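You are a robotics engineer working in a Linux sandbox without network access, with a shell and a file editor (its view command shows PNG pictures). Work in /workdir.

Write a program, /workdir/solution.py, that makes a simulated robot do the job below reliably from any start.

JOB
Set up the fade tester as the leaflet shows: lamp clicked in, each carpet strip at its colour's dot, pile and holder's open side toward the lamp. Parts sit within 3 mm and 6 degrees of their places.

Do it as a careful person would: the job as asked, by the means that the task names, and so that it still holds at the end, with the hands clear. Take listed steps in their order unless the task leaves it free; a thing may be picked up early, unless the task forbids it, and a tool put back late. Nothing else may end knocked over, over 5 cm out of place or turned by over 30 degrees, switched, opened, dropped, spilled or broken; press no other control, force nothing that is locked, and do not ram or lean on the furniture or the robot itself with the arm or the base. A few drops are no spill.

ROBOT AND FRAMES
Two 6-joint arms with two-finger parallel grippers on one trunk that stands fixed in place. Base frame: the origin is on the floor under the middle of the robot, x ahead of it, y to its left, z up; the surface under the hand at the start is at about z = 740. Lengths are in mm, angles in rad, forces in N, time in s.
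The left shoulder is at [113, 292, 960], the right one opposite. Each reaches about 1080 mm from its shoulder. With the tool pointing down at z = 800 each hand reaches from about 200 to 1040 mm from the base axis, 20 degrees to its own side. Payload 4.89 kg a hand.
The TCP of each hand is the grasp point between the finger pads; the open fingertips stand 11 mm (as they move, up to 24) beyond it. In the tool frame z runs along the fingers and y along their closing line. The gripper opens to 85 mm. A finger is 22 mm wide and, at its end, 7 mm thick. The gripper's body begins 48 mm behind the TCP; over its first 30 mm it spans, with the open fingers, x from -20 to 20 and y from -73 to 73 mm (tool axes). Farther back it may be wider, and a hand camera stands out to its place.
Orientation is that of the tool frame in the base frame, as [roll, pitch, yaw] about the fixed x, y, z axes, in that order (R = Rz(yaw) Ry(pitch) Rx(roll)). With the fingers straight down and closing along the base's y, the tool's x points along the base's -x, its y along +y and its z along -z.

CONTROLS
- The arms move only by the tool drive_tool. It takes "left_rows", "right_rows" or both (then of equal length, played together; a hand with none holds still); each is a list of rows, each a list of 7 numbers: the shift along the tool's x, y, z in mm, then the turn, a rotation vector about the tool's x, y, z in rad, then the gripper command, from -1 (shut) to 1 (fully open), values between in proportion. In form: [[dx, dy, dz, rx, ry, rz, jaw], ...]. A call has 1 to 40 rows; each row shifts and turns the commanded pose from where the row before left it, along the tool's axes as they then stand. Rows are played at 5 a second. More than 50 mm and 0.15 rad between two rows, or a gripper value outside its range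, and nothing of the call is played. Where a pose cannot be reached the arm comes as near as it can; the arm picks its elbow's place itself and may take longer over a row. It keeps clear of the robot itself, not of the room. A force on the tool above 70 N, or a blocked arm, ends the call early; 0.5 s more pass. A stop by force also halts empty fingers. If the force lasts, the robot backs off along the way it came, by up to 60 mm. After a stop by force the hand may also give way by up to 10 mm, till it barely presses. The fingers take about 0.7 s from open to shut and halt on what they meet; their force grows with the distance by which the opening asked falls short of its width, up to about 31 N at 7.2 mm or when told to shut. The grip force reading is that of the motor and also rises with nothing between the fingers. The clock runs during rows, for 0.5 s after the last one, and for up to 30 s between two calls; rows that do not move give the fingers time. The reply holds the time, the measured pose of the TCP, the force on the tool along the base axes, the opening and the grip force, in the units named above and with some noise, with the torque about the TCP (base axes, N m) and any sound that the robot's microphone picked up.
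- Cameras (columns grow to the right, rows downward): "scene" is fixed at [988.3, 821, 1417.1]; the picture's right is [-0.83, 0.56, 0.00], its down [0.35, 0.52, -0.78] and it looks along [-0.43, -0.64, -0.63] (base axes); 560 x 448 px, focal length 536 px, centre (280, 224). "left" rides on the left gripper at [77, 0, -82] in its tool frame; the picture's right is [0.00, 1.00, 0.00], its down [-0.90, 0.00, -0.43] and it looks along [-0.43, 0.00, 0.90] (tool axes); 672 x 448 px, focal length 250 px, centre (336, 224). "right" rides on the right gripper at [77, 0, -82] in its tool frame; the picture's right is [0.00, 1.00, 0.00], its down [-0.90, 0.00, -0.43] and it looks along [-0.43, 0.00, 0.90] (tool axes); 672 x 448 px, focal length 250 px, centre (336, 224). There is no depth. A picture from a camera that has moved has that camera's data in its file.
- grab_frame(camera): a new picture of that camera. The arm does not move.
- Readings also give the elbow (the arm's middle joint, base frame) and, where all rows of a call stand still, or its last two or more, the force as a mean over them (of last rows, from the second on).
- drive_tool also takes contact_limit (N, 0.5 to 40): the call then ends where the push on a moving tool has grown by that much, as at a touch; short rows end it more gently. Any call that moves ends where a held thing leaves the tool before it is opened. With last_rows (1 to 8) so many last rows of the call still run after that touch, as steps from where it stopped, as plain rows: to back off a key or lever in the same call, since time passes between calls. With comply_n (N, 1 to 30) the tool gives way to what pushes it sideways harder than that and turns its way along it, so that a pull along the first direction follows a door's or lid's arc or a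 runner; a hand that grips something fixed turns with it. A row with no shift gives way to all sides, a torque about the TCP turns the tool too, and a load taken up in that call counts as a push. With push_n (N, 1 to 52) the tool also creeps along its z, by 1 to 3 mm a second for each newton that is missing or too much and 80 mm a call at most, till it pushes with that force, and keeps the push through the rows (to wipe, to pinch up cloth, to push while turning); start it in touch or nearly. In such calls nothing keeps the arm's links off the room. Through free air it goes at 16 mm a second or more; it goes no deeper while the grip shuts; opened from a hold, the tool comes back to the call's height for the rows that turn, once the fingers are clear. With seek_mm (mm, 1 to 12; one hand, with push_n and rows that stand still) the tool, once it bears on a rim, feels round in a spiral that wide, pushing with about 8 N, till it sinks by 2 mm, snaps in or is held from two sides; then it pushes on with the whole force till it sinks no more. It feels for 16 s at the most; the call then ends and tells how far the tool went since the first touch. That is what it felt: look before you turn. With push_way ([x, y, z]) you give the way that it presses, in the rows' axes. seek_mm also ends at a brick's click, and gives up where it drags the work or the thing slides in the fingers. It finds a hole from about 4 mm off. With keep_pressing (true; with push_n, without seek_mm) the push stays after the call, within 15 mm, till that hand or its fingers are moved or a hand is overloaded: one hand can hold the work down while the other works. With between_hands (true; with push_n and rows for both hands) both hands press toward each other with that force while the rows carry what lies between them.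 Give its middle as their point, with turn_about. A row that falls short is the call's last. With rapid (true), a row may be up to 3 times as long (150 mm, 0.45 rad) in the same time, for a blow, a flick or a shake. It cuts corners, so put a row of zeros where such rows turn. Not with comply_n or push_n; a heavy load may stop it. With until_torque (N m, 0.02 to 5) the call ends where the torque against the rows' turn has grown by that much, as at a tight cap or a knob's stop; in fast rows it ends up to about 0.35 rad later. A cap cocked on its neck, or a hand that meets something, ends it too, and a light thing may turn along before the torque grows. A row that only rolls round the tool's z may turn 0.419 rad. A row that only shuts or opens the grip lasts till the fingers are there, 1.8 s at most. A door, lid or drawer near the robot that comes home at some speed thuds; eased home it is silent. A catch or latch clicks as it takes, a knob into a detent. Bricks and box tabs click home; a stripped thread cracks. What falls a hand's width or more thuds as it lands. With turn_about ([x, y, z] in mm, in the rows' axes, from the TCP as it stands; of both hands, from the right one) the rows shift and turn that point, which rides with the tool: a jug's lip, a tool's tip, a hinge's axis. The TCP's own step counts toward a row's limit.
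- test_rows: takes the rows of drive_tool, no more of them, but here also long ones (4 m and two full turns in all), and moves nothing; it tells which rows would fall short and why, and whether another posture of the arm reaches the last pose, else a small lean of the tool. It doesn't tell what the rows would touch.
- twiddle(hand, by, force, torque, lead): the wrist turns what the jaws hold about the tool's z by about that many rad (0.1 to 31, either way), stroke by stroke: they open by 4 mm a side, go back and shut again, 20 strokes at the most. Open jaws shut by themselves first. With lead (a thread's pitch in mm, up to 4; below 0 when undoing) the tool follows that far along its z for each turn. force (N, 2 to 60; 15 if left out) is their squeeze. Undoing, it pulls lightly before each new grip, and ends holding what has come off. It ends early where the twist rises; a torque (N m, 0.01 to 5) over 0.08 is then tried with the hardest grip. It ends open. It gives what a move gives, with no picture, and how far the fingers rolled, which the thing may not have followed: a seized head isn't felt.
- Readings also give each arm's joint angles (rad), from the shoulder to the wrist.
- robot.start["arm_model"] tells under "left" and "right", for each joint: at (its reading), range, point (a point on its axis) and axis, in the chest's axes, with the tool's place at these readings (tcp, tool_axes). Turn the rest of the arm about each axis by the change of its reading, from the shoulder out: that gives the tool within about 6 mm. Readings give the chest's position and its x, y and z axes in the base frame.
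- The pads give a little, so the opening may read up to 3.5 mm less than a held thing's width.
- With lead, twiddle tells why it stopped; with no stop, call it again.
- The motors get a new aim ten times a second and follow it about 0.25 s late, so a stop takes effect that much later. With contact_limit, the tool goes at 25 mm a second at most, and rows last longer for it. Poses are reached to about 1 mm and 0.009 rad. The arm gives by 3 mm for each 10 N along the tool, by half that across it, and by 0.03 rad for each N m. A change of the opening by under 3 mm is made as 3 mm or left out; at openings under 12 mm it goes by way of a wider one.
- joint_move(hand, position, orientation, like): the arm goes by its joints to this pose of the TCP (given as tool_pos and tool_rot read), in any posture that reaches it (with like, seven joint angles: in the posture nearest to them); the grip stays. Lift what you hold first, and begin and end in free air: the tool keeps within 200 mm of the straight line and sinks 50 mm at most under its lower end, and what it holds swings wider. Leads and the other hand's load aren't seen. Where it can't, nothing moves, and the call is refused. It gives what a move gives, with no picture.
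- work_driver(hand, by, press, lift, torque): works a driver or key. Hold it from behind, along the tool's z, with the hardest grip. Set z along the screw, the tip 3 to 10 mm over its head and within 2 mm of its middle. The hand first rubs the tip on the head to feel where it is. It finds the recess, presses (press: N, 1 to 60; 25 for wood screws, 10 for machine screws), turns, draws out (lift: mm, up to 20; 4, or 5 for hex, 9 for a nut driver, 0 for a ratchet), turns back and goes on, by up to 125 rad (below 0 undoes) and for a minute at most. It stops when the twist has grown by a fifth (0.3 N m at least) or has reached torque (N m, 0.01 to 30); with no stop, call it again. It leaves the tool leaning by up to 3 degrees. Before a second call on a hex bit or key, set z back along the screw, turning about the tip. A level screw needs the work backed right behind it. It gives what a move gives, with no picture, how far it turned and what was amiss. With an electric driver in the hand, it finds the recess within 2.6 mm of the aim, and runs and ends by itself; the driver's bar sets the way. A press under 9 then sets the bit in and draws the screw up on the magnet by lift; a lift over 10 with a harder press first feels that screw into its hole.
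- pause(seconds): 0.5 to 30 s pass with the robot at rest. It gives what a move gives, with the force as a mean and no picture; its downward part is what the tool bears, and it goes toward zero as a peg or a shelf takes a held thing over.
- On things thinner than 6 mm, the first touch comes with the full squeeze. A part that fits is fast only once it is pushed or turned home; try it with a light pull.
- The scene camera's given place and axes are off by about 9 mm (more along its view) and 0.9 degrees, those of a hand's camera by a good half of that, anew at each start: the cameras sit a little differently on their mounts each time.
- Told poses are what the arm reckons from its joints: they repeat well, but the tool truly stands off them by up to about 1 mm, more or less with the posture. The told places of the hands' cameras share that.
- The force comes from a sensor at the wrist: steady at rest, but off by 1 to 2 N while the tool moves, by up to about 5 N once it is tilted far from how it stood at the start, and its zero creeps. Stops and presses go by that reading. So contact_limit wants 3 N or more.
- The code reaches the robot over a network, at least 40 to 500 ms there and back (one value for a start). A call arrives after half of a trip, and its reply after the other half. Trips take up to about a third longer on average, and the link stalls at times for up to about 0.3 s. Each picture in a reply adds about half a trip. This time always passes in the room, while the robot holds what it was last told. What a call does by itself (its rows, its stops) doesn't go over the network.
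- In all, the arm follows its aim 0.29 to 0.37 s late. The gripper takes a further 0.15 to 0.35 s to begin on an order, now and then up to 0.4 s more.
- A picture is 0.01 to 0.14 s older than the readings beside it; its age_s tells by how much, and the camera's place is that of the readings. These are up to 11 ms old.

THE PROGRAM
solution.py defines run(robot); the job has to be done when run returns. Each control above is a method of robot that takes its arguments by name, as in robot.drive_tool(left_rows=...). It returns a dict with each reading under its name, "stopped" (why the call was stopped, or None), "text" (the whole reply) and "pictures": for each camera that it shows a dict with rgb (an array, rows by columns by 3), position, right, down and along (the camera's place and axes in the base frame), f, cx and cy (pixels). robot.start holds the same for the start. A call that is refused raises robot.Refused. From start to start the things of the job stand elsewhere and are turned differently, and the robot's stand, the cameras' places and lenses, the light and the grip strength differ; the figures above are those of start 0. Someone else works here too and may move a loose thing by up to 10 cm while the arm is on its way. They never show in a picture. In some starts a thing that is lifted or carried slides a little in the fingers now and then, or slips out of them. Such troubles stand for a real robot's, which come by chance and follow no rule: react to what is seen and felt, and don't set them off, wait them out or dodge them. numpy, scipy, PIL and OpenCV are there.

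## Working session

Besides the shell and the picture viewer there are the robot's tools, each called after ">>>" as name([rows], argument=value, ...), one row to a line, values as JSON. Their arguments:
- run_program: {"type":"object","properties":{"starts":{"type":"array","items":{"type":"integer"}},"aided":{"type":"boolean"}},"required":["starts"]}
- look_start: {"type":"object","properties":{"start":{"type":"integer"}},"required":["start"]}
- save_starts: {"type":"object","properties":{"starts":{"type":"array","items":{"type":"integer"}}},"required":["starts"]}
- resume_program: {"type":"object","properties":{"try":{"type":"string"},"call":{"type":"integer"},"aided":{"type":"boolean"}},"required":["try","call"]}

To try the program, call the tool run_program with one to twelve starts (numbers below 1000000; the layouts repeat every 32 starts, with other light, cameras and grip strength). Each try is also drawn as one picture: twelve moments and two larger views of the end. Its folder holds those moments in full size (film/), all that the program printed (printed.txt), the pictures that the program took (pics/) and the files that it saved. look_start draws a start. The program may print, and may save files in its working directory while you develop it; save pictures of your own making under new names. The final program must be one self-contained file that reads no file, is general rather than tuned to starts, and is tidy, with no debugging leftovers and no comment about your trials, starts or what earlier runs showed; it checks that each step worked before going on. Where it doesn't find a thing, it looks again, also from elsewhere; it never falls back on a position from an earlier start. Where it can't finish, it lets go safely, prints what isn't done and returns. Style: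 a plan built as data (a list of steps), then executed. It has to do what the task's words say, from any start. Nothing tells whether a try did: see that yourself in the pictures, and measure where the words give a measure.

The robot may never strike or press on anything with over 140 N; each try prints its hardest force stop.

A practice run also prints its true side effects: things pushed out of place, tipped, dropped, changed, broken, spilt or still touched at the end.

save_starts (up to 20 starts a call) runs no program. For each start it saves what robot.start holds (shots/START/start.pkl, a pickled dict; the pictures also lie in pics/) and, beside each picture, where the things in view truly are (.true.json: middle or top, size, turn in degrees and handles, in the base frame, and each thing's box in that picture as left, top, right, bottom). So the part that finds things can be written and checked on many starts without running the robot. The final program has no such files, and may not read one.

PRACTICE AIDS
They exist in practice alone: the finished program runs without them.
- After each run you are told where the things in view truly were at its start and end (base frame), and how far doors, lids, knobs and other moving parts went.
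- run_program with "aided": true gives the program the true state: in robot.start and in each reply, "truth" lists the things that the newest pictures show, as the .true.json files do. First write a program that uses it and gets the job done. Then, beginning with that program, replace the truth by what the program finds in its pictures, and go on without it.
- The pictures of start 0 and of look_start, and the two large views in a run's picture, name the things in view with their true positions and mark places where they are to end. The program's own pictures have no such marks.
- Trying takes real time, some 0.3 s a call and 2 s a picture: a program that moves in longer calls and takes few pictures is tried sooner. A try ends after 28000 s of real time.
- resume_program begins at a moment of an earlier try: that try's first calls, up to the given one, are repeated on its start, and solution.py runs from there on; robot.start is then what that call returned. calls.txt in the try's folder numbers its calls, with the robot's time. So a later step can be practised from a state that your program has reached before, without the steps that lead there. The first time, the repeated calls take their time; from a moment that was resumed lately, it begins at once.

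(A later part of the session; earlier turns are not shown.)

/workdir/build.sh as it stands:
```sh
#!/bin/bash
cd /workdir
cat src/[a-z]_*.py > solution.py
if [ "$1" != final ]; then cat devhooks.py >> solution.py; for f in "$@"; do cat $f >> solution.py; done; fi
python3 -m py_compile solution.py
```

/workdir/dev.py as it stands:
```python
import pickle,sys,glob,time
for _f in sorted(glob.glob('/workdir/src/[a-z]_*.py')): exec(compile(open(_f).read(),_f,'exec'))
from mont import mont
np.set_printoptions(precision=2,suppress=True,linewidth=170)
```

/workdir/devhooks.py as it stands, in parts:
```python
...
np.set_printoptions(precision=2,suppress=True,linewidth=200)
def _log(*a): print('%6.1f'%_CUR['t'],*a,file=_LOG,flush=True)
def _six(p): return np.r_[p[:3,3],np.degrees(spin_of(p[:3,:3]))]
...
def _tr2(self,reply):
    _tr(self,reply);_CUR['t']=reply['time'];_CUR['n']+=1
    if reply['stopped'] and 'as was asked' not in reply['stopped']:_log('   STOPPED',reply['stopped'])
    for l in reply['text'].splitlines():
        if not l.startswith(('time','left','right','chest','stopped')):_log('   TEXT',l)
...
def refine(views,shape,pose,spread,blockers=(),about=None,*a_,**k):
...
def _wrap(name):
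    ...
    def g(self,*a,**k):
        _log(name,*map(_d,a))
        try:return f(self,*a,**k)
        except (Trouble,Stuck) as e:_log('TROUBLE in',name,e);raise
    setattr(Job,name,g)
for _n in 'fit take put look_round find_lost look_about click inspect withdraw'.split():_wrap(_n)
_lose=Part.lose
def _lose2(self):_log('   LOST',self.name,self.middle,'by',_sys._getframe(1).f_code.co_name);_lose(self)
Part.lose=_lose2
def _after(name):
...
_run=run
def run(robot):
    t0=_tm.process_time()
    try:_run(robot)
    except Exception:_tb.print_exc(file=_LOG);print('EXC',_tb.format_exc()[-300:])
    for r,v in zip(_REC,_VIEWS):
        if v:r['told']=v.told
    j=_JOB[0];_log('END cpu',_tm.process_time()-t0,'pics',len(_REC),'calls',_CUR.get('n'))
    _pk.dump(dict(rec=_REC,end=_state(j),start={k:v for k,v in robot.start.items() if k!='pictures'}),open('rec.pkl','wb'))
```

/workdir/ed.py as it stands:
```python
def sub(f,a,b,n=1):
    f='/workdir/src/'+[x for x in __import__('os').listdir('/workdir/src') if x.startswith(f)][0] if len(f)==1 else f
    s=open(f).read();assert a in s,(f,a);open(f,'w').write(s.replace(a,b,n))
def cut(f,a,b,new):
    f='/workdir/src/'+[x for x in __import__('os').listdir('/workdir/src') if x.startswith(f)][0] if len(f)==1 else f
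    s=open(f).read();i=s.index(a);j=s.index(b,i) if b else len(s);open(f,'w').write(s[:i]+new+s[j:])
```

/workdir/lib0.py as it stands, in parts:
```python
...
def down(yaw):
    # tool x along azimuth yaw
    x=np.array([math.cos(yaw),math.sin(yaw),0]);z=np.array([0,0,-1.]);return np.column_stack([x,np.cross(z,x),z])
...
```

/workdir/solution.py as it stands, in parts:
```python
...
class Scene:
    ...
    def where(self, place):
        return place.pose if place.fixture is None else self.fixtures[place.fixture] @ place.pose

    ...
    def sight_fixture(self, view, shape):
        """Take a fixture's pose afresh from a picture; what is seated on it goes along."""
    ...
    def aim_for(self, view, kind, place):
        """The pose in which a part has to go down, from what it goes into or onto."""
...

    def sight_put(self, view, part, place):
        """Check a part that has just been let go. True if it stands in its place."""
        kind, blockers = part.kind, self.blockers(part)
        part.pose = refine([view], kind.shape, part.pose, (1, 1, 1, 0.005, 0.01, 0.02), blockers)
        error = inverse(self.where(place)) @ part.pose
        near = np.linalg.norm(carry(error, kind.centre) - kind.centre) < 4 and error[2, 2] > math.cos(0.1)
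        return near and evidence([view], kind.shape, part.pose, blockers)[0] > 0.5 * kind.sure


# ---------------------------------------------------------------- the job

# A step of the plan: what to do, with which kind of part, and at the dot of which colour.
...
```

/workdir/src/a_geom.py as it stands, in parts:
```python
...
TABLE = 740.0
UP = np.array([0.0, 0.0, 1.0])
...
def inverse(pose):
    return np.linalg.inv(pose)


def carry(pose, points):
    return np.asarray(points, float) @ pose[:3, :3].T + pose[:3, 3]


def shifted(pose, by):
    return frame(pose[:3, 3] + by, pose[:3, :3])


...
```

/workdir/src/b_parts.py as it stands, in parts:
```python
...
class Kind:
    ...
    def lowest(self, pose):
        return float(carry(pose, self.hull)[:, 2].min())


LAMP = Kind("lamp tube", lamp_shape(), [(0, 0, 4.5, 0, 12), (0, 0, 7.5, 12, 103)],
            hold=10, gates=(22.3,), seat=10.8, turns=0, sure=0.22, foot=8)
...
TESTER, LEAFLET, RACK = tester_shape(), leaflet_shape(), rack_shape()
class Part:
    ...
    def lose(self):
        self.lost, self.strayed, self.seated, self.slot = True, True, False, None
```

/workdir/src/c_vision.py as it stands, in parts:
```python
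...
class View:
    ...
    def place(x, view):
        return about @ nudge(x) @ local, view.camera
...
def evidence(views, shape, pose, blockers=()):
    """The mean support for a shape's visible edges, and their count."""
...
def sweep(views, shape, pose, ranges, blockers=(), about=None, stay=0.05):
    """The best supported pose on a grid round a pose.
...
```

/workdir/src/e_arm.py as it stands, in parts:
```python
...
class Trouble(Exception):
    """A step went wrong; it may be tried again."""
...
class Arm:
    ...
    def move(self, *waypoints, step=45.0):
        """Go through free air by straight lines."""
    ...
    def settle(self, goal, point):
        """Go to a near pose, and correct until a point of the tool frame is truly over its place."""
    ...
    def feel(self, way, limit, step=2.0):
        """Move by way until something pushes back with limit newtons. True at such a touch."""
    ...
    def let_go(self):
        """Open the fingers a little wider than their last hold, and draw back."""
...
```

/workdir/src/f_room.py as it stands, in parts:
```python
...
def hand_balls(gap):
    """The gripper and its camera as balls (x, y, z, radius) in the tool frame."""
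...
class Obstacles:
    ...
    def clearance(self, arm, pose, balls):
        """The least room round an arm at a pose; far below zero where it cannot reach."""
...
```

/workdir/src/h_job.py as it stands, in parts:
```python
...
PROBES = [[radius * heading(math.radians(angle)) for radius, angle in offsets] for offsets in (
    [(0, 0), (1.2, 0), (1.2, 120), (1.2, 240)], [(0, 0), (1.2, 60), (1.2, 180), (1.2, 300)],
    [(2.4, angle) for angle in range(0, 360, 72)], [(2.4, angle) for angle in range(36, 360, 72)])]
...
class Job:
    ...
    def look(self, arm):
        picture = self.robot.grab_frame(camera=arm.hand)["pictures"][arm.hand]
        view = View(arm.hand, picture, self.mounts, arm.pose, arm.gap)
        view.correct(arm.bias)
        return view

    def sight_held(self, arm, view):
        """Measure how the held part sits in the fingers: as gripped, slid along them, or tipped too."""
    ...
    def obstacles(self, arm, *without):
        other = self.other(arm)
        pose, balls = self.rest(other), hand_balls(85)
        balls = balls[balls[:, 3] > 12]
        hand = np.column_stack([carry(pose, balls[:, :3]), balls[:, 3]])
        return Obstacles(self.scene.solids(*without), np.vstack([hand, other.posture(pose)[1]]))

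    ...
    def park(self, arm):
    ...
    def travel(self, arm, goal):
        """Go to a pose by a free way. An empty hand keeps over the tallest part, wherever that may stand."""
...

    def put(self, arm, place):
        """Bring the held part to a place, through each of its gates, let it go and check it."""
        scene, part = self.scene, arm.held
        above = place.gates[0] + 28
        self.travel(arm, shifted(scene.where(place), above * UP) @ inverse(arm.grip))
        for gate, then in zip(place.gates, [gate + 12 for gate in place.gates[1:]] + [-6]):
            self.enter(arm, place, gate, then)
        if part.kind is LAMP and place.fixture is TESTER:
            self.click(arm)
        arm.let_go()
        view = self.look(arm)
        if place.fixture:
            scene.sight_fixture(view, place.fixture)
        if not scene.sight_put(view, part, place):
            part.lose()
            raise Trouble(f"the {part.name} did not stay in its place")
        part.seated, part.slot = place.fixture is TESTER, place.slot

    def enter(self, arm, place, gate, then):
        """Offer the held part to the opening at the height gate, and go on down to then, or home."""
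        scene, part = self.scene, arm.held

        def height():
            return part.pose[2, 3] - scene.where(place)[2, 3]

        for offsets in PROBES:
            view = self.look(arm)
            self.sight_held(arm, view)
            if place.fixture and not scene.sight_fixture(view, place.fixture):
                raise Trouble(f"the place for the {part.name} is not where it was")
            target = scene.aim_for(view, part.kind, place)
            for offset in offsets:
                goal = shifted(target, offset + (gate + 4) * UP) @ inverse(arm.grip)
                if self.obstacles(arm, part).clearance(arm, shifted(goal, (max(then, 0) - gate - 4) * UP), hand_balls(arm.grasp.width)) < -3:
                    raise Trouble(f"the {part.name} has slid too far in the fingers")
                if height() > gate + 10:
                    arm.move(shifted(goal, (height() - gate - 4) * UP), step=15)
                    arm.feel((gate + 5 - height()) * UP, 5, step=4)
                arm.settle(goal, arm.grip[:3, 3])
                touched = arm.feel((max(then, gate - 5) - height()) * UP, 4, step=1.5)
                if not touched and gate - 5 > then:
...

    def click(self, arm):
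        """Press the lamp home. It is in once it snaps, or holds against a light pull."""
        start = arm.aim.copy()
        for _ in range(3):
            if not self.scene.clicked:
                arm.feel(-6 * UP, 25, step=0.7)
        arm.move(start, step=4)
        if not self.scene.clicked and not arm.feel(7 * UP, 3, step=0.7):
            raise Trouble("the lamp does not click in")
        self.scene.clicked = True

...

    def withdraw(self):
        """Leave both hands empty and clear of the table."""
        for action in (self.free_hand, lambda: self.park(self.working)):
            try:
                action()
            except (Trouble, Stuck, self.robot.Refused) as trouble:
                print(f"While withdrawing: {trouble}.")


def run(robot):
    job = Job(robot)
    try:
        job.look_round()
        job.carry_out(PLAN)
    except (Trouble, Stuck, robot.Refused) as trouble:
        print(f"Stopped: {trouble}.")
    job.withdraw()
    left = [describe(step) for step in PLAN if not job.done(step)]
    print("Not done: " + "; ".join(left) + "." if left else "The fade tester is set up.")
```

```bash
cd /workdir && ls runs; ls runs/011_start0 | head; grep -n "fit the\|TROUBLE" runs/011_start0/log.txt | head -40; sed -n '/fit the hood at the red/,+70p' runs/011_start0/log.txt | head -110; cat rl.py ov.py ovz.py t18.py ed.py
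```

```text
002_start1
004_start0
005_start0
006_start0
006_start1
006_start2
007_start0
008_start0
009_start0
010_start1
010_start12
010_start14
010_start18
010_start2
010_start22
010_start23
010_start7
011_start0
calls.txt
film
film.png
log.txt
pics
printed.txt
rec.pkl
solution.py
35:  66.0 fit the lamp tube
55: 113.5 fit the amber sleeve
78: 154.7 fit the clear sleeve
101: 197.9 fit the lamp lid
118: 225.9 fit the holder at the red dot
135: 264.8 fit the holder at the blue dot
152: 303.4 fit the holder at the green dot
169: 334.2 fit the holder at the yellow dot
186: 368.6 fit the strip at the red dot
204: 409.7 fit the strip at the blue dot
222: 458.2 fit the strip at the green dot
243: 498.9 fit the strip at the yellow dot
261: 533.5 fit the hood at the red dot
396: 737.1 TROUBLE in put the hood does not go in
397: 737.1 TROUBLE in fit the hood does not go in
430: 815.4 TROUBLE in put the hood does not go in
463: 892.1 TROUBLE in put the hood does not go in
496: 969.3 TROUBLE in put the hood does not go in
529:1045.0 TROUBLE in put the hood does not go in
562:1122.4 TROUBLE in put the hood does not go in
595:1203.3 TROUBLE in put the hood does not go in
628:1277.2 TROUBLE in put the hood does not go in
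661:1353.6 TROUBLE in put the hood does not go in
694:1427.4 TROUBLE in put the hood does not go in
727:1504.8 TROUBLE in put the hood does not go in
760:1577.8 TROUBLE in put the hood does not go in
794:1653.9 TROUBLE in put the hood does not go in
 533.5 fit the hood at the red dot
 533.5 take left hood grasp(w46 c0.0 tilt0)
 541.4 look 55 left take call 263
 541.4    fit sight_loose d [ 0.08  0.14  0.34 -0.   -0.    0.24] at [392.46  91.55 740.75] ev 0.64 115
 545.1    feel [ -0.  -0. -36.] 5 free [392.1  92.  771.7] F [ 0.7  0.2 -0.1] gap 66.0
 548.8 put left place(T [64.05  0.   83.  ] 0)
 553.2 look 56 left enter call 269
 553.2    fit sight_held d [-0.93 -0.12 -0.18  0.01 -0.04 -0.09] at [698.55  74.42 920.33] ev 0.41 75
 553.2    fit sight_held d [ 1.82  0.3  -2.74 -0.02 -5.05 -0.08] at [697.41  74.85 923.01] ev 0.48 74
 553.2    fit sight_fixture d [ 0.11  0.27 -0.2  -0.    0.   -0.01] at [633.59  75.36 783.32] ev 0.48 144
 553.2    fit aim_for d [ 0.79  0.38  0.08 -0.01  0.36 -0.5 ] at [698.66  76.21 797.74] ev 0.31 128
 556.8    feel [ -0.  -0. -26.] 5 free [ 65.2    1.04 113.58] F [-0.2  0.4  0.2] gap 46.5
 559.8    feel [-0.  -0.  -8.7] 4 free [ 65.56   0.84 104.28] F [ 0.3 -0.4  0. ] gap 46.5
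 562.2    feel [ -0.   -0.  -27.3] 6 touch [65.56  0.74 88.98] F [0.3 0.3 1.7] gap 46.5
 562.2 look 57 left bottom_out call 275
 562.2    fit sight_held d [ 0.55  0.12  0.38 -0.02  0.07  0.01] at [698.56  76.24 871.97] ev 0.36 90
 562.2    fit sight_held d [ 0.38  0.16  0.59 -0.03  0.21  0.02] at [698.66  76.29 871.74] ev 0.36 93
 564.5    feel [ -0.   -0.  -13.7] 12 touch [65.16  1.21 88.53] F [ 0.2 -0.1  2.2] gap 46.5
 571.5    feel [-0.  -0.  -8.4] 4 free [ 66.91   1.71 104.14] F [ 0.   0.2 -0.7] gap 46.5
 573.9    feel [ -0.   -0.  -27.1] 6 touch [67.36  1.11 88.43] F [0.1 0.7 1.2] gap 46.5
 573.9 look 58 left bottom_out call 283
 573.9    fit sight_held d [-0.31  0.17 -0.13 -0.02  0.07  0.  ] at [701.26  76.66 871.85] ev 0.35 93
 573.9    fit sight_held d [-2.45  0.16  2.22 -0.01  3.85  0.01] at [702.15  76.64 869.47] ev 0.37 94
 576.3    feel [ -0.   -0.  -13.5] 12 touch [68.    1.33 88.42] F [0.1 0.4 1.8] gap 46.5
 581.0    feel [-0.  -0.  -8.7] 4 free [ 65.16   2.1  104.25] F [0.7 0.7 0.1] gap 46.5
 583.4    feel [ -0.   -0.  -27.3] 6 touch [65.42  1.5  88.65] F [0.9 1.1 2.1] gap 46.5
 583.4 look 59 left bottom_out call 289
 583.4    fit sight_held d [-0.11  0.    0.09 -0.    0.01 -0.06] at [699.11  76.87 871.86] ev 0.35 93
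 583.4    fit sight_held d [-2.02 -0.17  2.18  0.    3.73 -0.03] at [699.82  76.69 869.73] ev 0.40 89
 585.9    feel [ -0.   -0.  -13.5] 12 touch [66.22  1.74 88.43] F [0.9 0.7 2.7] gap 46.5
 590.6    feel [-0.  -0.  -7.7] 4 free [ 65.02   0.19 104.85] F [ 0.6  0.9 -0.4] gap 46.5
 593.0    feel [ -0.   -0.  -27.8] 6 touch [64.72 -0.21 88.45] F [0.9 0.2 1.5] gap 46.5
 593.0 look 60 left bottom_out call 295
 593.0    fit sight_held d [-0.07  0.29  0.12 -0.   -0.05  0.02] at [698.38  75.46 871.64] ev 0.38 93
 593.0    fit sight_held d [-0.27  0.24  0.33 -0.   -0.1   0.03] at [698.58  75.41 871.41] ev 0.39 93
 595.3    feel [ -0.   -0.  -13.3] 12 touch [65.62 -0.12 88.32] F [0.9 0.  2.5] gap 46.5
 597.0 look 61 left enter call 298
 597.0    fit sight_held d [ 0.27  0.23  0.17 -0.01 -0.01  0.03] at [697.91  76.19 895.6 ] ev 0.38 91
 597.0    fit sight_held d [-2.01  0.45  2.65  0.01  3.75  0.03] at [698.92  76.41 893.04] ev 0.43 91
 597.0    fit sight_fixture d [-0.31  0.13 -0.31 -0.    0.   -0.01] at [633.28  75.49 783.01] ev 0.54 99
 597.0    fit aim_for d [-0.39  0.06 -0.02 -0.01  0.02  0.13] at [697.95  76.38 797.42] ev 0.29 56
 601.7    feel [-0.  -0.  -8.9] 4 free [ 65.62   1.5  103.19] F [0.6 0.6 0.4] gap 46.5
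 603.9    feel [ -0.   -0.  -26.2] 6 touch [66.45  1.4  88.49] F [0.1 0.8 2.5] gap 46.5
 603.9 look 62 left bottom_out call 303
 603.9    fit sight_held d [-0.36  0.04 -0.15 -0.01  0.02 -0.01] at [700.11  76.93 871.61] ev 0.39 91
 603.9    fit sight_held d [-2.51  0.13  2.18  0.02  3.79  0.  ] at [700.99  77.01 869.23] ev 0.43 91
 606.3    feel [ -0.   -0.  -13.6] 12 touch [67.12  1.3  88.58] F [0.1 0.1 2.5] gap 46.5
 612.4    feel [-0.  -0.  -8.1] 4 free [ 65.39   2.4  105.18] F [ 0.8  0.7 -0.5] gap 46.5
 614.8    feel [ -0.   -0.  -28.2] 6 touch [66.22  2.05 88.68] F [1.3 1.1 1.2] gap 46.5
 614.8 look 63 left bottom_out call 310
 614.8    fit sight_held d [ 0.03  0.18  0.01 -0.02 -0.    0.01] at [699.47  77.72 871.68] ev 0.39 91
 614.8    fit sight_held d [ 0.03  0.18  0.01 -0.02 -0.01  0.01] at [699.47  77.72 871.68] ev 0.39 91
 617.1    feel [ -0.   -0.  -13.7] 12 touch [66.15  2.29 88.68] F [0.5 1.  2.5] gap 46.5
 621.9    feel [-0.  -0.  -8.2] 4 free [ 63.95   0.76 104.28] F [-0.1  0.   0.3] gap 46.5
 624.3    feel [ -0.   -0.  -27.3] 6 touch [64.05  1.19 88.58] F [0.2 0.8 2.1] gap 46.5
 624.3 look 64 left bottom_out call 316
 624.3    fit sight_held d [ 0.11 -0.02 -0.16 -0.02  0.   -0.08] at [697.23  76.65 871.76] ev 0.41 91
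 624.3    fit sight_held d [-1.79  0.01  1.87  0.03  3.74 -0.1 ] at [697.92  76.66 869.68] ev 0.43 91
 626.8    feel [ -0.   -0.  -13.8] 12 touch [65.1   0.67 88.54] F [0.7 0.  1.8] gap 46.5
 631.6    feel [-0.  -0.  -8.3] 4 free [ 65.8    0.31 104.17] F [ 0.1  0.4 -0.2] gap 46.5
 633.9    feel [ -0.   -0.  -27.2] 6 touch [65.46 -0.09 88.76] F [0.3 0.7 1.9] gap 46.5
 633.9 look 65 left bottom_out call 322
 633.9    fit sight_held d [-0.03  0.15 -0.02 -0.02  0.04  0.08] at [698.76  75.55 871.79] ev 0.41 91
 633.9    fit sight_held d [-2.03  0.25  2.16  0.01  3.79  0.09] at [699.54  75.63 869.55] ev 0.44 91
 636.3    feel [ -0.   -0.  -13.8] 12 touch [66.79  0.4  88.67] F [0.9 1.1 2.6] gap 46.5
 638.1 look 66 left enter call 325
 638.1    fit sight_held d [ 0.28  0.03  0.16 -0.02 -0.06 -0.01] at [698.04  75.86 894.78] ev 0.40 91
 638.1    fit sight_held d [ 1.45  0.34 -1.12 -0.01 -2.21  0.01] at [697.59  76.17 896.12] ev 0.41 96
 638.1    fit sight_fixture d [ 0.21 -0.06 -0.01  0.    0.   -0.01] at [633.5   75.43 783.  ] ev 0.53 103
 638.1    fit aim_for d [-0.41 -0.23 -0.02  0.07  0.1   0.13] at [697.75  76.08 797.4 ] ev 0.34 54
 641.5    feel [-0.  -0.  -8.8] 4 free [ 67.45   1.05 103.37] F [-0.1  0.5 -0.5] gap 46.5
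from dev import *
import json
def load_run(n):
    run=glob.glob(f'/workdir/runs/{int(n):03d}_*')[0] if str(n).isdigit() else '/workdir/runs/%03d_start%s'%(int(n.split('/')[0]),n.split('/')[1])
    D=pickle.load(open(run+'/rec.pkl','rb'));R=D['rec']
    F=[f for f in sorted(glob.glob(run+'/pics/*.png'),key=lambda f:int(f.split('/')[-1].split('_')[0])) if '/000_' not in f];F=F[len(F)-len(R):]
    M=D['end']['mounts']
    def view(i):
        p=json.load(open(F[i][:-3]+'json'));p['rgb']=cv2.imread(F[i])[...,::-1]
        v=View(R[i]['hand'],p,M,R[i]['tool'],R[i]['gap']);v.rgb=p['rgb'];v.index=i
        if 'told' in R[i]:v.told=R[i]['told']
        return v
    return D,R,view
def dimfit(views,mk,p0,spread,pose_of,reaches=(3,2,1.5,1.2,1.0),blockers=()):
    "mk(p)->Shape, pose_of(p)->pose; p dict"
    keys=list(p0);x=np.array([p0[k] for k in keys],float);x0=x.copy();sp=np.array([spread.get(k,1.) for k in keys]);D=lambda x:dict(zip(keys,x))
    for reach in reaches:
        J=[];m=[];w=[]
        sh=mk(D(x));pose=pose_of(D(x));alts=[(mk(D(x+1e-7*s)),pose_of(D(x+1e-7*s))) for s in np.diag(sp)]
        for v in views:
            eye=carry(inverse(pose),v.camera[:3,3]);P,T=sh.edges(eye);keep=v.shows(carry(pose,P),blockers)
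            if keep.sum()<8:continue
            px=v.project(P[keep],pose);n=unit(v.project((P+T)[keep],pose)-px)[:,::-1]*(1,-1);way,tr=v.nearest_edges(px,n,reach)
            J.append(np.array([1e7*((v.project(s.edges(carry(inverse(q),v.camera[:3,3]))[0][keep],q)-px)*n).sum(1) for s,q in alts]).T);m.append(way);w.append(tr)
        J=np.vstack(J);m=np.concatenate(m);tr=np.concatenate(w);st=np.zeros(len(x))
        for _ in range(5):
            w=tr/(1+((m-J@st)/(0.4*reach))**2)**2;st=np.linalg.solve(J.T@(J*w[:,None])+np.eye(len(x)),J.T@(w*m)-(x-x0)/sp)
        x=x+st*sp
    return {k:round(float(v),3) for k,v in D(x).items()}
def zoom(v,shape,pose,size=450,blockers=(),draw=True):
    px=v.edges(shape,pose,blockers)[2]
    if not len(px):return np.zeros((size,size,3),np.uint8)
    c=(px.min(0)+px.max(0))/2;h=max(np.ptp(px,axis=0).max()/2+12,30);sc=size/2/h
    M=np.array([[sc,0,size/2-sc*c[0]],[0,sc,size/2-sc*c[1]]]);im=cv2.warpAffine(v.rgb[...,::-1].copy(),M,(size,size),flags=cv2.INTER_CUBIC);im=(255*(im/255.)**0.7).astype(np.uint8)
    for p in (px@M[:,:2].T+M[:,2]) if draw else []: cv2.circle(im,(int(p[0]*8),int(p[1]*8)),6,(0,255,0),-1,cv2.LINE_AA,3)
    cv2.putText(im,str(v.index),(4,14),0,.5,(0,255,255),1);return im
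KINDS={k.name:k for k in (LAMP,AMBER,CLEAR,LID,HOLDER,STRIP,HOOD)}
def scene_of(st):
    S=Scene();S.fixtures={TESTER:st['tester'],LEAFLET:st['leaflet'],RACK:st['rack']};S.stand=st['stand'];S.dots=st['dots'];S.clicked=st['clicked'];S.area=Delaunay(st['area'])
    for n,pose,c,slot,seated,lost,strayed in st['parts']:
        p=Part(KINDS[n],pose.copy(),c,lost);p.slot,p.seated,p.strayed=slot,seated,strayed;S.parts.append(p)
    return S
def six(p):return np.r_[p[:3,3],np.degrees(spin_of(p[:3,:3]))]
import sys,pickle,glob,cv2,numpy as np
from mont import mont
a=sys.argv[1];run=glob.glob(f'/workdir/runs/{int(a):03d}_*')[0] if a.isdigit() else '/workdir/runs/%03d_start%s'%(int(a.split('/')[0]),a.split('/')[1])
R=pickle.load(open(run+'/rec.pkl','rb'))['rec']
F=[f for f in sorted(glob.glob(run+'/pics/*.png'),key=lambda f:int(f.split('/')[-1].split('_')[0])) if '/000_' not in f]
F=F[len(F)-len(R):]
sc=float(sys.argv[2]);ims=[]
for a in sys.argv[3:]:
    raw=a.endswith('r');i=int(a.rstrip('r'));im=cv2.resize(cv2.imread(F[i]),None,fx=sc,fy=sc,interpolation=cv2.INTER_CUBIC if sc>1 else cv2.INTER_AREA)
    for k,(by,px) in enumerate([] if raw else R[i].get('fits',[])):
        for p in (px+.5)*sc-.5: cv2.circle(im,(int(p[0]*8),int(p[1]*8)),5,[(0,255,0),(0,0,255),(255,255,0),(255,0,255)][k%4],-1,cv2.LINE_AA,3)
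    cv2.putText(im,f"{i} {R[i]['by']}",(4,14),0,.5,(0,255,255),1);ims.append(im)
mont(ims,max(1,min(len(ims),int(1400/(672*sc)))),'/workdir/view/ov.png')
import sys,pickle,glob,cv2,numpy as np
from mont import mont
# ovz.py RUN idx[:fit] ... zoomed crop around a fit; shows raw and overlay
a=sys.argv[1];run=glob.glob(f'/workdir/runs/{int(a):03d}_*')[0] if a.isdigit() else '/workdir/runs/%03d_start%s'%(int(a.split('/')[0]),a.split('/')[1])
R=pickle.load(open(run+'/rec.pkl','rb'))['rec']
F=[f for f in sorted(glob.glob(run+'/pics/*.png'),key=lambda f:int(f.split('/')[-1].split('_')[0])) if '/000_' not in f];F=F[len(F)-len(R):]
ims=[]
for a in sys.argv[2:]:
    i,k=(list(map(int,a.split(':')))+[0])[:2];px=R[i]['fits'][k][1];c=(px.min(0)+px.max(0))/2;h=max(np.ptp(px,axis=0).max()/2+14,40);sc=225/h
    M=np.array([[sc,0,225-sc*c[0]],[0,sc,225-sc*c[1]]]);im=cv2.warpAffine(cv2.imread(F[i]),M,(450,450),flags=cv2.INTER_CUBIC)
    im=(255*(im/255.)**0.75).astype(np.uint8)
    for p in px@M[:,:2].T+M[:,2]: cv2.circle(im,(int(p[0]*8),int(p[1]*8)),7,(0,255,0),-1,cv2.LINE_AA,3)
    cv2.putText(im,a,(4,14),0,.5,(0,255,255),1);ims.append(im)
mont(ims,3,'/workdir/view/ov.png')
# replay sight_held with fake slides
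from rl import *
import types
D,R,view=load_run(sys.argv[1]);rs=np.random.RandomState(0);seen=set()
for k,r in enumerate(R):
    if r['by']!='enter' or R[k-1]['by']!='take':continue
    S=scene_of(r['state']);(h,(i,grip,w)),=r['state']['held'].items();v=view(k);p=S.parts[i]
    def go(g):
        a=types.SimpleNamespace(held=p,pose=r['tool'],gap=r['gap'],grip=g);p.pose=a.pose@g
        Job.sight_held(types.SimpleNamespace(scene=S),a,v);return a.grip
    pin=frame((0,0,fingertip(r['gap'])-9));rel=lambda a,b:six(inverse(pin)@a@inverse(b)@pin)
    g0=go(grip);e=evidence([v],p.kind.shape,p.pose,S.blockers(p));o=[]
    for t in range(int(sys.argv[2])):
        d=np.array([rs.uniform(-4,4)*(t%2),0,rs.uniform(-8,3),0,rs.uniform(-.15,.15)*(t%2),0]);g=go(pin@nudge(d)@inverse(pin)@grip)
        E=inverse(g0)@g;o.append('%.1f/%.1f/%.0f'%(np.linalg.norm(E[:2,3]),E[2,3],np.linalg.norm(six(E)[3:])))
    print(k,p.name[:10],rel(g0,grip),'%.2f %d'%e,' '.join(o))
def sub(f,a,b,n=1):
    f='/workdir/src/'+[x for x in __import__('os').listdir('/workdir/src') if x.startswith(f)][0] if len(f)==1 else f
    s=open(f).read();assert a in s,(f,a);open(f,'w').write(s.replace(a,b,n))
def cut(f,a,b,new):
    f='/workdir/src/'+[x for x in __import__('os').listdir('/workdir/src') if x.startswith(f)][0] if len(f)==1 else f
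    s=open(f).read();i=s.index(a);j=s.index(b,i) if b else len(s);open(f,'w').write(s[:i]+new+s[j:])
```

```bash
cd /workdir && grep -n "sight_put\|sight_loose" runs/011_start0/log.txt | cut -c1-170 | head -40; sed -n '35,135p' runs/011_start0/log.txt | cut -c1-150 | grep -v "fit sight"
```

```text
38:  83.5    fit sight_loose d [ 0.05  0.28  0.08 -0.    0.   -0.  ] at [476.35   8.95 748.84] ev 0.39 184
54: 113.5    fit sight_put d [ 0.14  0.49  0.42 -0.08 -0.06 -0.  ] at [633.54  75.47 794.09] ev 0.40 163
58: 116.9    fit sight_loose d [ 0.22 -0.25  0.16  0.    0.   -0.  ] at [ 503.43 -110.42  739.96] ev 0.41 206
77: 154.7    fit sight_put d [ 0.52  0.37  0.23  0.18  0.54 -0.01] at [632.44  75.09 793.5 ] ev 0.46 179
81: 158.2    fit sight_loose d [ 0.11 -0.08 -0.49 -0.   -0.    0.01] at [ 535.35 -200.38  739.21] ev 0.51 295
100: 197.9    fit sight_put d [ 0.26  0.39  0.19  0.08 -0.1   0.  ] at [633.87  74.93 782.01] ev 0.45 232
104: 201.2    fit sight_loose d [ 0.13 -0.34  0.37 -0.   -0.   -0.01] at [523.91 228.68 739.96] ev 0.48 265
117: 225.9    fit sight_put d [ 0.65  0.08  0.15 -0.04  0.08  0.  ] at [633.72  75.28 898.41] ev 0.51 264
121: 236.0    fit sight_loose d [0.41 0.22 0.2  0.   0.   0.09] at [857.18 257.13 739.66] ev 0.37 208
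122: 236.0    fit sight_loose d [-0.07  0.01  0.01  0.    0.   -0.16] at [857.11 257.15 739.67] ev 0.21 245
134: 264.8    fit sight_put d [ 0.56  0.36 -0.2  -0.06 -0.15 -0.3 ] at [698.42  75.51 782.59] ev 0.47 171
138: 274.8    fit sight_loose d [-0.32  0.28  0.16 -0.    0.   -0.03] at [817.03 330.5  739.67] ev 0.39 208
139: 274.8    fit sight_loose d [ 0.1  -0.   -0.07  0.   -0.   -0.1 ] at [817.13 330.5  739.6 ] ev 0.23 245
151: 303.4    fit sight_put d [-0.27  0.14 -0.27 -0.12 -0.2  -0.08] at [634.   139.35 782.23] ev 0.48 171
155: 308.5    fit sight_loose d [-0.15  0.12  0.16  0.   -0.   -0.11] at [755.01 365.6  739.66] ev 0.45 208
156: 308.5    fit sight_loose d [ 0.06 -0.   -0.01  0.   -0.    0.05] at [755.06 365.59 739.65] ev 0.29 245
168: 334.2    fit sight_put d [ 0.06 -0.11 -0.11 -0.07 -0.05  0.07] at [569.56  75.52 782.6 ] ev 0.50 171
172: 339.5    fit sight_loose d [ 0.    0.27  0.61  0.    0.   -0.72] at [796.36 458.67 739.63] ev 0.43 208
173: 339.5    fit sight_loose d [-0.15  0.08  0.24 -0.   -0.    0.15] at [796.21 458.75 739.87] ev 0.26 245
185: 368.6    fit sight_put d [ 0.28 -0.29 -0.66 -0.07 -0.04 -0.09] at [633.3   11.22 782.11] ev 0.51 171
189: 372.7    fit sight_loose d [-0.38  0.23 -0.24  0.    0.   -0.43] at [724.93 217.15 747.81] ev 0.38 138
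190: 372.7    fit sight_loose d [ 1.57 -0.23 -0.01  0.   -0.    0.56] at [726.5  216.93 747.8 ] ev 0.24 149
203: 409.7    fit sight_put d [-0.23 -0.32 -0.28  0.03 -0.09  0.46] at [698.08  75.5  798.05] ev 0.41 110
207: 423.9    fit sight_loose d [-0.3   0.02 -0.23 -0.   -0.   -0.07] at [649.87 305.45 747.76] ev 0.38 138
208: 423.9    fit sight_loose d [ 0.44 -1.84  0.05 -0.   -0.   -1.44] at [650.31 303.61 747.81] ev 0.16 149
221: 458.2    fit sight_put d [ 0.08 -0.01 -0.04  0.   -0.05  0.1 ] at [633.98 139.17 798.32] ev 0.43 112
225: 469.2    fit sight_loose d [-0.22 -0.2  -0.06  0.   -0.   -0.14] at [762.59 172.52 747.97] ev 0.43 138
226: 469.2    fit sight_loose d [ 1.35  0.34  0.09  0.   -0.   -0.36] at [763.95 172.86 748.06] ev 0.22 149
242: 498.9    fit sight_put d [ 0.37  0.05  0.17 -0.03  0.15 -0.15] at [568.24  75.39 797.42] ev 0.38 110
246: 505.9    fit sight_loose d [-0.23 -0.21 -0.16 -0.    0.   -0.12] at [687.6  261.12 747.46] ev 0.42 138
247: 505.9    fit sight_loose d [ 1.32  0.37  0.04  0.   -0.    0.73] at [688.92 261.48 747.51] ev 0.23 147
260: 533.5    fit sight_put d [ 0.19 -0.38 -0.28  0.06  0.09 -0.17] at [633.76  10.27 798.78] ev 0.33 110
264: 541.4    fit sight_loose d [ 0.08  0.14  0.34 -0.   -0.    0.24] at [392.46  91.55 740.75] ev 0.64 115
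  66.0 fit the lamp tube
  66.0 take right lamp tube grasp(w15 c0.0 tilt0)
  83.5 look 16 right take call 38
  87.2    feel [  0.  -0. -36.] 5 free [476.25   9.41 857.8 ] F [-0.7 -0.4  0.1] gap 35.2
  91.0 put right place(T [ 0.   0.  10.8] None)
  93.6 look 17 right enter call 44
  97.0    feel [ -0.   -0.  -23.2] 5 free [ 0.17  1.13 27.23] F [-0.3  0.1  0.3] gap 14.8
 100.3    feel [-0. -0. -9.] 4 free [ 0.07 -0.27 16.83] F [ 0.1 -0.3 -0.1] gap 14.8
 102.5    feel [ -0.  -0. -12.] 6 touch [ 0.17 -0.07 11.83] F [ 0.  -0.6  0.4] gap 14.8
 102.5 click right
 105.0    feel [-0. -0. -6.] 25 free [ 0.67  0.51 11.53] F [-1.  -0.9 11.9] gap 14.8
 107.6    TEXT heard: snap
 107.6    feel [-0. -0. -6.] 25 free [0.12 0.56 9.93] F [-3.9 -3.3 21.3] gap 14.8
 113.5 look 18 right put call 55
 113.5 fit the amber sleeve
 113.5 take right amber sleeve grasp(w27 c0.0 tilt0)
 116.9 look 19 right take call 57
 120.6    feel [  0.  -0. -36.] 5 free [ 503.55 -110.79  849.7 ] F [-0.1 -0.1  0.2] gap 47.2
 124.6 put right place(T [0.  0.  9.3] None)
 128.0 look 20 right enter call 63
 131.4    feel [ -0.  -0. -23.] 5 free [  0.82   0.35 119.11] F [-0.3  0.2 -0.4] gap 27.2
 135.6    feel [-0.  -0.  -8.7] 4 free [ -0.35  -0.24 109.32] F [-0.2  0.  -0.5] gap 27.2
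 141.5    feel [ -0.  -0. -75.] 6 free [-0.55 -0.54 33.82] F [ 0.3  0.3 -0.9] gap 27.2
 141.5 look 21 right enter call 70
 144.2    feel [-0.  -0.  -5.6] 5 free [-0.39 -1.39 27.53] F [-0.2  0.2 -0.5] gap 27.2
 148.4    feel [-0.  -0.  -8.8] 4 free [-0.07  0.11 17.03] F [-0.3 -0.4 -0.4] gap 27.2
 150.8    feel [ -0.   -0.  -13.7] 6 touch [-0.68  0.51  9.53] F [-0.3 -0.3  0.5] gap 27.2
 154.7 look 22 right put call 79
 154.7 fit the clear sleeve
 154.7 take right clear sleeve grasp(w44 c0.0 tilt0)
 158.2 look 23 right take call 81
 163.0    feel [ -0.   0. -36.] 5 free [ 535.15 -200.29  860.6 ] F [ 0.  -0.2  0.2] gap 64.5
 166.9 put right place(T [0. 0. 0.] None)
 170.7 look 24 right enter call 88
 174.4    feel [ -0.   -0.  -24.4] 5 free [  0.36   0.89 124.21] F [-0.1 -0.3 -1.3] gap 44.0
 177.7    feel [-0.  -0.  -9.1] 4 free [ -0.8   -0.6  113.72] F [-0.3 -0.2 -1.1] gap 44.0
 184.6    feel [ -0.   -0.  -92.7] 6 free [-0.4  -1.1  21.32] F [ 0.1  0.2 -1.4] gap 44.0
 184.6 look 25 right enter call 94
 187.4    feel [-0.  -0.  -6.7] 5 free [-0.09 -0.49 14.2 ] F [-0.2 -0.4 -0.9] gap 44.0
 191.6    feel [-0.  -0.  -8.4] 4 free [-0.09 -0.47  4.9 ] F [ 0.  -0.3 -0.5] gap 44.0
 194.0    feel [ -0.   -0.  -10.9] 6 touch [ 0.31  0.03 -1.8 ] F [-0.3 -0.2  0.7] gap 44.0
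 197.9 look 26 right put call 103
 197.9 fit the lamp lid
 197.9 take right lamp lid grasp(w20 c0.0 tilt0)
 201.2 look 27 right take call 105
 204.9    feel [  0.  -0. -36.] 5 free [524.55 229.41 786.2 ] F [ 0.  -0.1 -0.1] gap 39.5
 208.8 put right place(T [  0.   0. 115.] None)
 212.1 look 28 right enter call 111
 212.1    fit aim_for d [-0.22  0.15  0.01  0.01  0.12 -0.  ] at [634.2   74.88 781.97] ev 0.46 154
 215.6    feel [ -0.   -0.  -23.2] 5 free [  0.2   -0.24 129.74] F [-0.3  0.  -0.2] gap 19.5
 219.8    feel [-0.  -0.  -8.3] 4 free [  0.5    0.06 120.44] F [-0.1 -0.1 -0.4] gap 19.5
 222.1    feel [ -0.   -0.  -11.4] 6 touch [  0.7    0.16 114.64] F [-0.3 -0.1  0.9] gap 19.5
 225.9 look 29 right put call 120
 225.9 fit the holder at the red dot
 225.9 take left holder grasp(w46 c0.0 tilt0)
 236.0 look 30 left take call 123
 240.9    feel [  0.   0. -36.] 5 free [857.2 257.1 809.4] F [ 1.3 -0.1  0.2] gap 66.5
 244.7 put left place(T [64.05  0.   -0.7 ] 0)
 251.9 look 31 left enter call 130
 255.4    feel [ -0.   -0.  -22.6] 5 free [64.44 -0.05 16.73] F [-0.6  0.4  0. ] gap 46.5
 258.4    feel [-0.  -0.  -8.5] 4 free [64.24  0.05  7.43] F [-0.4  0.2 -0.6] gap 46.5
 261.0    feel [ -0.   -0.  -14.1] 6 touch [64.44  0.03 -0.87] F [0.6 0.1 0.1] gap 46.5
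 264.8 look 32 left put call 138
 264.8 fit the holder at the blue dot
```

```bash
cd /workdir && cat > e1.py <<'EOF'
from ed import *
cut('g','    def sight_put(',None,'''    def sight_put(self, view, part, place):
        """Check a part that has just been let go. True if it stands in its place."""
        kind, blockers, target = part.kind, self.blockers(part), self.where(place)
        pose = sweep([view], kind.shape, target, {0: (4, 1), 1: (4, 1)}, blockers)
        part.pose = refine([view], kind.shape, pose, (1, 1, 1, 0.005, 0.01, 0.03), blockers)
        error = inverse(target) @ part.pose
        near = np.linalg.norm(carry(error, kind.centre) - kind.centre) < 4 and error[2, 2] > math.cos(0.1)
        return near and evidence([view], kind.shape, part.pose, blockers)[0] > 0.7 * kind.sure


''')
cut('h','    def put(self','    def click(','''    def put(self, arm, place):
        """Bring the held part to a place, through each of its gates, let it go and check it."""
        scene, part = self.scene, arm.held
        self.travel(arm, shifted(scene.where(place), (place.gates[0] + 28) * UP) @ inverse(arm.grip))
        for gate, then in zip(place.gates, [gate + 12 for gate in place.gates[1:]] + [-8]):
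            self.enter(arm, place, gate, then)
        if part.kind is LAMP and place.fixture is TESTER:
            self.click(arm)
        arm.let_go()
        view = self.look(arm)
        if place.fixture:
            scene.sight_fixture(view, place.fixture)
        if not scene.sight_put(view, part, place):
            part.lose()
            raise Trouble(f"the {part.name} did not stay in its place")
        part.seated, part.slot = place.fixture is TESTER, place.slot

    def enter(self, arm, place, gate, then):
        """Offer the held part to the opening at the height gate, and go on down to then, or home."""
        scene, part = self.scene, arm.held

        def height():
            return part.pose[2, 3] - scene.where(place)[2, 3]

        for offsets in PROBES:
            view = self.look(arm)
            self.sight_held(arm, view)
            if place.fixture and not scene.sight_fixture(view, place.fixture):
                raise Trouble(f"the place for the {part.name} is not where it was")
            target = scene.aim_for(view, part.kind, place)
            home = shifted(target, max(then, 0) * UP) @ inverse(arm.grip)
            if self.obstacles(arm, part).clearance(arm, home, hand_balls(arm.grasp.width)) < -5:
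                raise Trouble(f"the {part.name} has slid too far in the fingers")
            hover = gate + 4
            for offset in offsets:
                goal = shifted(target, offset) @ inverse(arm.grip)
                if height() > hover + 6:
                    arm.move(shifted(goal, height() * UP), step=15)
                    if arm.feel((hover + 1 - height()) * UP, 5, step=4):
                        hover = height() + 4
                arm.settle(shifted(goal, hover * UP), arm.grip[:3, 3])
                touched = arm.feel((max(then, gate - 5) - height()) * UP, 4, step=1.5)
                if not touched and gate - 5 > then:
                    touched = arm.feel((then - height()) * UP, 6, step=3 if gate - then > 25 else 1.5)
                if (not touched and then > 0) or (then < 0 and self.bottom_out(arm, gate, height)):
                    return
                hover = max(hover, height() + 3)
                arm.move(shifted(arm.aim, (hover - height()) * UP), step=12)
        raise Trouble(f"the {part.name} does not go in")

    def bottom_out(self, arm, gate, height):
        """Whether the held part is right down. One that is in, but seems to stick, is looked at and pressed."""
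        if not gate:
            return height() < 12
        if abs(height()) > 2.2 and height() < gate - 4:
            self.sight_held(arm, self.look(arm))
            if height() > 2.2:
                arm.feel(-(height() + 8) * UP, 12, step=1.5)
        return height() < min(gate / 2, 8)

''')
cut('h','    def withdraw(','def run(','''    def withdraw(self):
        """Leave both hands empty and clear of the table."""
        arm = self.working
        for action in (self.free_hand, self.let_down, lambda: self.park(arm)) if arm else ():
            try:
                action()
            except (Trouble, Stuck, self.robot.Refused) as trouble:
                print(f"While withdrawing: {trouble}.")

    def let_down(self):
        """As a last resort, lower a held part till it bears on something, and let it go there."""
        arm = self.working
        if arm.held:
            arm.held.lose()
            arm.feel((TABLE - 10 - arm.held.kind.lowest(arm.held.pose)) * UP, 5, step=4)
        if arm.busy:
            arm.let_go()


''')
sub('devhooks.py',"""        except (Trouble,Stuck) as e:_log('TROUBLE in',name,e);raise""","""        except (Trouble,Stuck) as e:
            _log('TROUBLE in',name,e)
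            if not getattr(e,'seen',0):
                e.seen=1;_CUR['troubles']=_CUR.get('troubles',0)+1;k=str(e);_CUR[k]=_CUR.get(k,0)+1
                if _CUR['troubles']>_LIM['troubles'] or ('slipped' not in k and _CUR[k]>=_LIM['same']):raise _Abort(k)
            raise""")
sub('devhooks.py',"def _log(*a)","_LIM=dict(troubles=14,same=3,t=1700)\nclass _Abort(Exception):pass\ndef _log(*a)")
sub('devhooks.py',"    if reply['stopped'] and","    if reply['time']>_LIM['t']:raise _Abort('time')\n    if reply['stopped'] and")
EOF
python3 e1.py && ./build.sh && echo ok
```

```text
ok
```

>>> run_program(starts=[0,1,7])

```text
start 0: the program ran to its end; ended at 859 s after 456 calls; force stops 0; side effects: none; picture: runs/012_start0/film.png
truly, at the start (base frame, mm): strip holder middle [795.0, 457.0, 773.0], turned 64.0 degrees; red fade strip middle [725.0, 216.0, 795.0], turned -140.0 degrees; black hood middle [381.0, -79.0, 754.0], turned -4.0 degrees; strip holder middle [754.0, 364.0, 773.0], turned 80.0 degrees; blue fade strip middle [650.0, 304.0, 795.0], turned -140.0 degrees; black hood middle [346.0, -23.0, 754.0], turned 163.0 degrees; strip holder middle [816.0, 329.0, 773.0], turned 101.0 degrees; green fade strip middle [762.0, 171.0, 795.0], turned -140.0 degrees; black hood middle [556.0, -64.0, 754.0], turned -55.0 degrees; strip holder middle [856.0, 256.0, 773.0], turned 48.0 degrees; yellow fade strip middle [687.0, 260.0, 795.0], turned -140.0 degrees; black hood middle [392.0, 90.0, 754.0], turned -146.0 degrees; amber filter sleeve middle [503.0, -111.0, 795.0], turned -146.0 degrees; clear filter sleeve middle [535.0, -202.0, 802.0], turned 27.0 degrees; lamp lid middle [523.0, 228.0, 756.0], turned -12.0 degrees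; lamp tube middle [476.0, 8.0, 800.0], turned -134.0 degrees
truly, at the end (base frame, mm): strip holder middle [569.0, 74.0, 816.0], turned 90.0 degrees; red fade strip middle [698.0, 74.0, 846.0], turned -90.0 degrees; black hood middle [632.0, 138.0, 882.0], turned 0.0 degrees; strip holder middle [633.0, 10.0, 816.0], turned 180.0 degrees; blue fade strip middle [632.0, 138.0, 846.0], turned 0.0 degrees; black hood middle [569.0, 75.0, 882.0], turned -91.0 degrees; strip holder middle [633.0, 139.0, 816.0], turned 0.0 degrees; green fade strip middle [569.0, 74.0, 846.0], turned 89.0 degrees; black hood middle [633.0, 11.0, 882.0], turned 180.0 degrees; strip holder middle [697.0, 74.0, 816.0], turned -90.0 degrees; yellow fade strip middle [633.0, 10.0, 846.0], turned 180.0 degrees; black hood middle [698.0, 74.0, 882.0], turned -90.0 degrees; amber filter sleeve middle [633.0, 74.0, 848.0], turned 169.0 degrees; clear filter sleeve middle [632.0, 74.0, 845.0], turned 52.0 degrees; lamp lid middle [632.0, 74.0, 914.0], turned -34.0 degrees; lamp tube middle [633.0, 74.0, 846.0], turned -134.0 degrees
At the holder at the green dot: the holder slipped out of the fingers.
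The fade tester is set up.

start 1: the program ran to its end; ended at 739 s after 362 calls; force stops 0; side effects: none; picture: runs/012_start1/film.png
truly, at the start (base frame, mm): strip holder middle [811.0, 284.0, 773.0], turned 129.0 degrees; red fade strip middle [847.0, 106.0, 795.0], turned -134.0 degrees; black hood middle [626.0, 106.0, 754.0], turned -104.0 degrees; strip holder middle [911.0, 223.0, 773.0], turned -151.0 degrees; blue fade strip middle [764.0, 187.0, 795.0], turned -134.0 degrees; black hood middle [583.0, -291.0, 754.0], turned 100.0 degrees; strip holder middle [988.0, 65.0, 773.0], turned -133.0 degrees; green fade strip middle [888.0, 66.0, 795.0], turned -134.0 degrees; black hood middle [527.0, -248.0, 754.0], turned -90.0 degrees; strip holder middle [1081.0, 191.0, 773.0], turned 6.0 degrees; yellow fade strip middle [806.0, 147.0, 795.0], turned -134.0 degrees; black hood middle [759.0, -273.0, 754.0], turned -47.0 degrees; amber filter sleeve middle [633.0, -211.0, 795.0], turned -121.0 degrees; clear filter sleeve middle [757.0, -384.0, 802.0], turned 46.0 degrees; lamp lid middle [451.0, -157.0, 756.0], turned 142.0 degrees; lamp tube middle [554.0, -116.0, 800.0], turned -161.0 degrees
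truly, at the end (base frame, mm): strip holder middle [802.0, -32.0, 816.0], turned -90.0 degrees; red fade strip middle [803.0, -32.0, 846.0], turned -90.0 degrees; black hood middle [803.0, -33.0, 882.0], turned -90.0 degrees; strip holder middle [739.0, 32.0, 816.0], turned -1.0 degrees; blue fade strip middle [739.0, 33.0, 846.0], turned -1.0 degrees; black hood middle [675.0, -32.0, 882.0], turned 89.0 degrees; strip holder middle [738.0, -96.0, 816.0], turned 180.0 degrees; green fade strip middle [675.0, -33.0, 846.0], turned 89.0 degrees; black hood middle [739.0, 33.0, 882.0], turned 179.0 degrees; strip holder middle [675.0, -32.0, 816.0], turned 89.0 degrees; yellow fade strip middle [738.0, -96.0, 846.0], turned 180.0 degrees; black hood middle [738.0, -96.0, 882.0], turned 0.0 degrees; amber filter sleeve middle [738.0, -32.0, 848.0], turned -99.0 degrees; clear filter sleeve middle [740.0, -32.0, 845.0], turned 68.0 degrees; lamp lid middle [739.0, -32.0, 914.0], turned 143.0 degrees; lamp tube middle [739.0, -32.0, 846.0], turned -161.0 degrees
The fade tester is set up.

start 7: the program ran to its end; ended at 793 s after 401 calls; force stops 0; side effects: none; picture: runs/012_start7/film.png
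truly, at the start (base frame, mm): strip holder middle [966.0, -20.0, 773.0], turned 176.0 degrees; red fade strip middle [785.0, -279.0, 795.0], turned -179.0 degrees; black hood middle [421.0, -1.0, 754.0], turned -82.0 degrees; strip holder middle [897.0, -157.0, 773.0], turned 166.0 degrees; blue fade strip middle [783.0, -163.0, 795.0], turned -179.0 degrees; black hood middle [629.0, -52.0, 754.0], turned -178.0 degrees; strip holder middle [940.0, -109.0, 773.0], turned -17.0 degrees; green fade strip middle [785.0, -337.0, 795.0], turned -179.0 degrees; black hood middle [358.0, -158.0, 754.0], turned -162.0 degrees; strip holder middle [922.0, -280.0, 773.0], turned -32.0 degrees; yellow fade strip middle [784.0, -221.0, 795.0], turned -179.0 degrees; black hood middle [369.0, -234.0, 754.0], turned 99.0 degrees; amber filter sleeve middle [437.0, -196.0, 795.0], turned 179.0 degrees; clear filter sleeve middle [430.0, -279.0, 802.0], turned -105.0 degrees; lamp lid middle [787.0, -65.0, 756.0], turned -179.0 degrees; lamp tube middle [435.0, -78.0, 800.0], turned 170.0 degrees
truly, at the end (base frame, mm): strip holder middle [555.0, -240.0, 816.0], turned 135.0 degrees; red fade strip middle [646.0, -241.0, 846.0], turned -135.0 degrees; black hood middle [556.0, -149.0, 882.0], turned -135.0 degrees; strip holder middle [645.0, -241.0, 816.0], turned -135.0 degrees; blue fade strip middle [645.0, -150.0, 846.0], turned -45.0 degrees; black hood middle [645.0, -151.0, 882.0], turned -45.0 degrees; strip holder middle [555.0, -150.0, 816.0], turned 45.0 degrees; green fade strip middle [556.0, -149.0, 846.0], turned 45.0 degrees; black hood middle [645.0, -241.0, 882.0], turned 45.0 degrees; strip holder middle [645.0, -150.0, 816.0], turned -46.0 degrees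; yellow fade strip middle [555.0, -241.0, 846.0], turned 136.0 degrees; black hood middle [556.0, -241.0, 882.0], turned 136.0 degrees; amber filter sleeve middle [600.0, -195.0, 848.0], turned 111.0 degrees; clear filter sleeve middle [600.0, -195.0, 845.0], turned -105.0 degrees; lamp lid middle [601.0, -194.0, 914.0], turned 160.0 degrees; lamp tube middle [600.0, -195.0, 846.0], turned 147.0 degrees
At the lamp lid: the lamp lid slipped out of the fingers.
At the hood at the red dot: the hood is not as it was.
At the hood at the yellow dot: the hood is not as it was.
The fade tester is set up.
```

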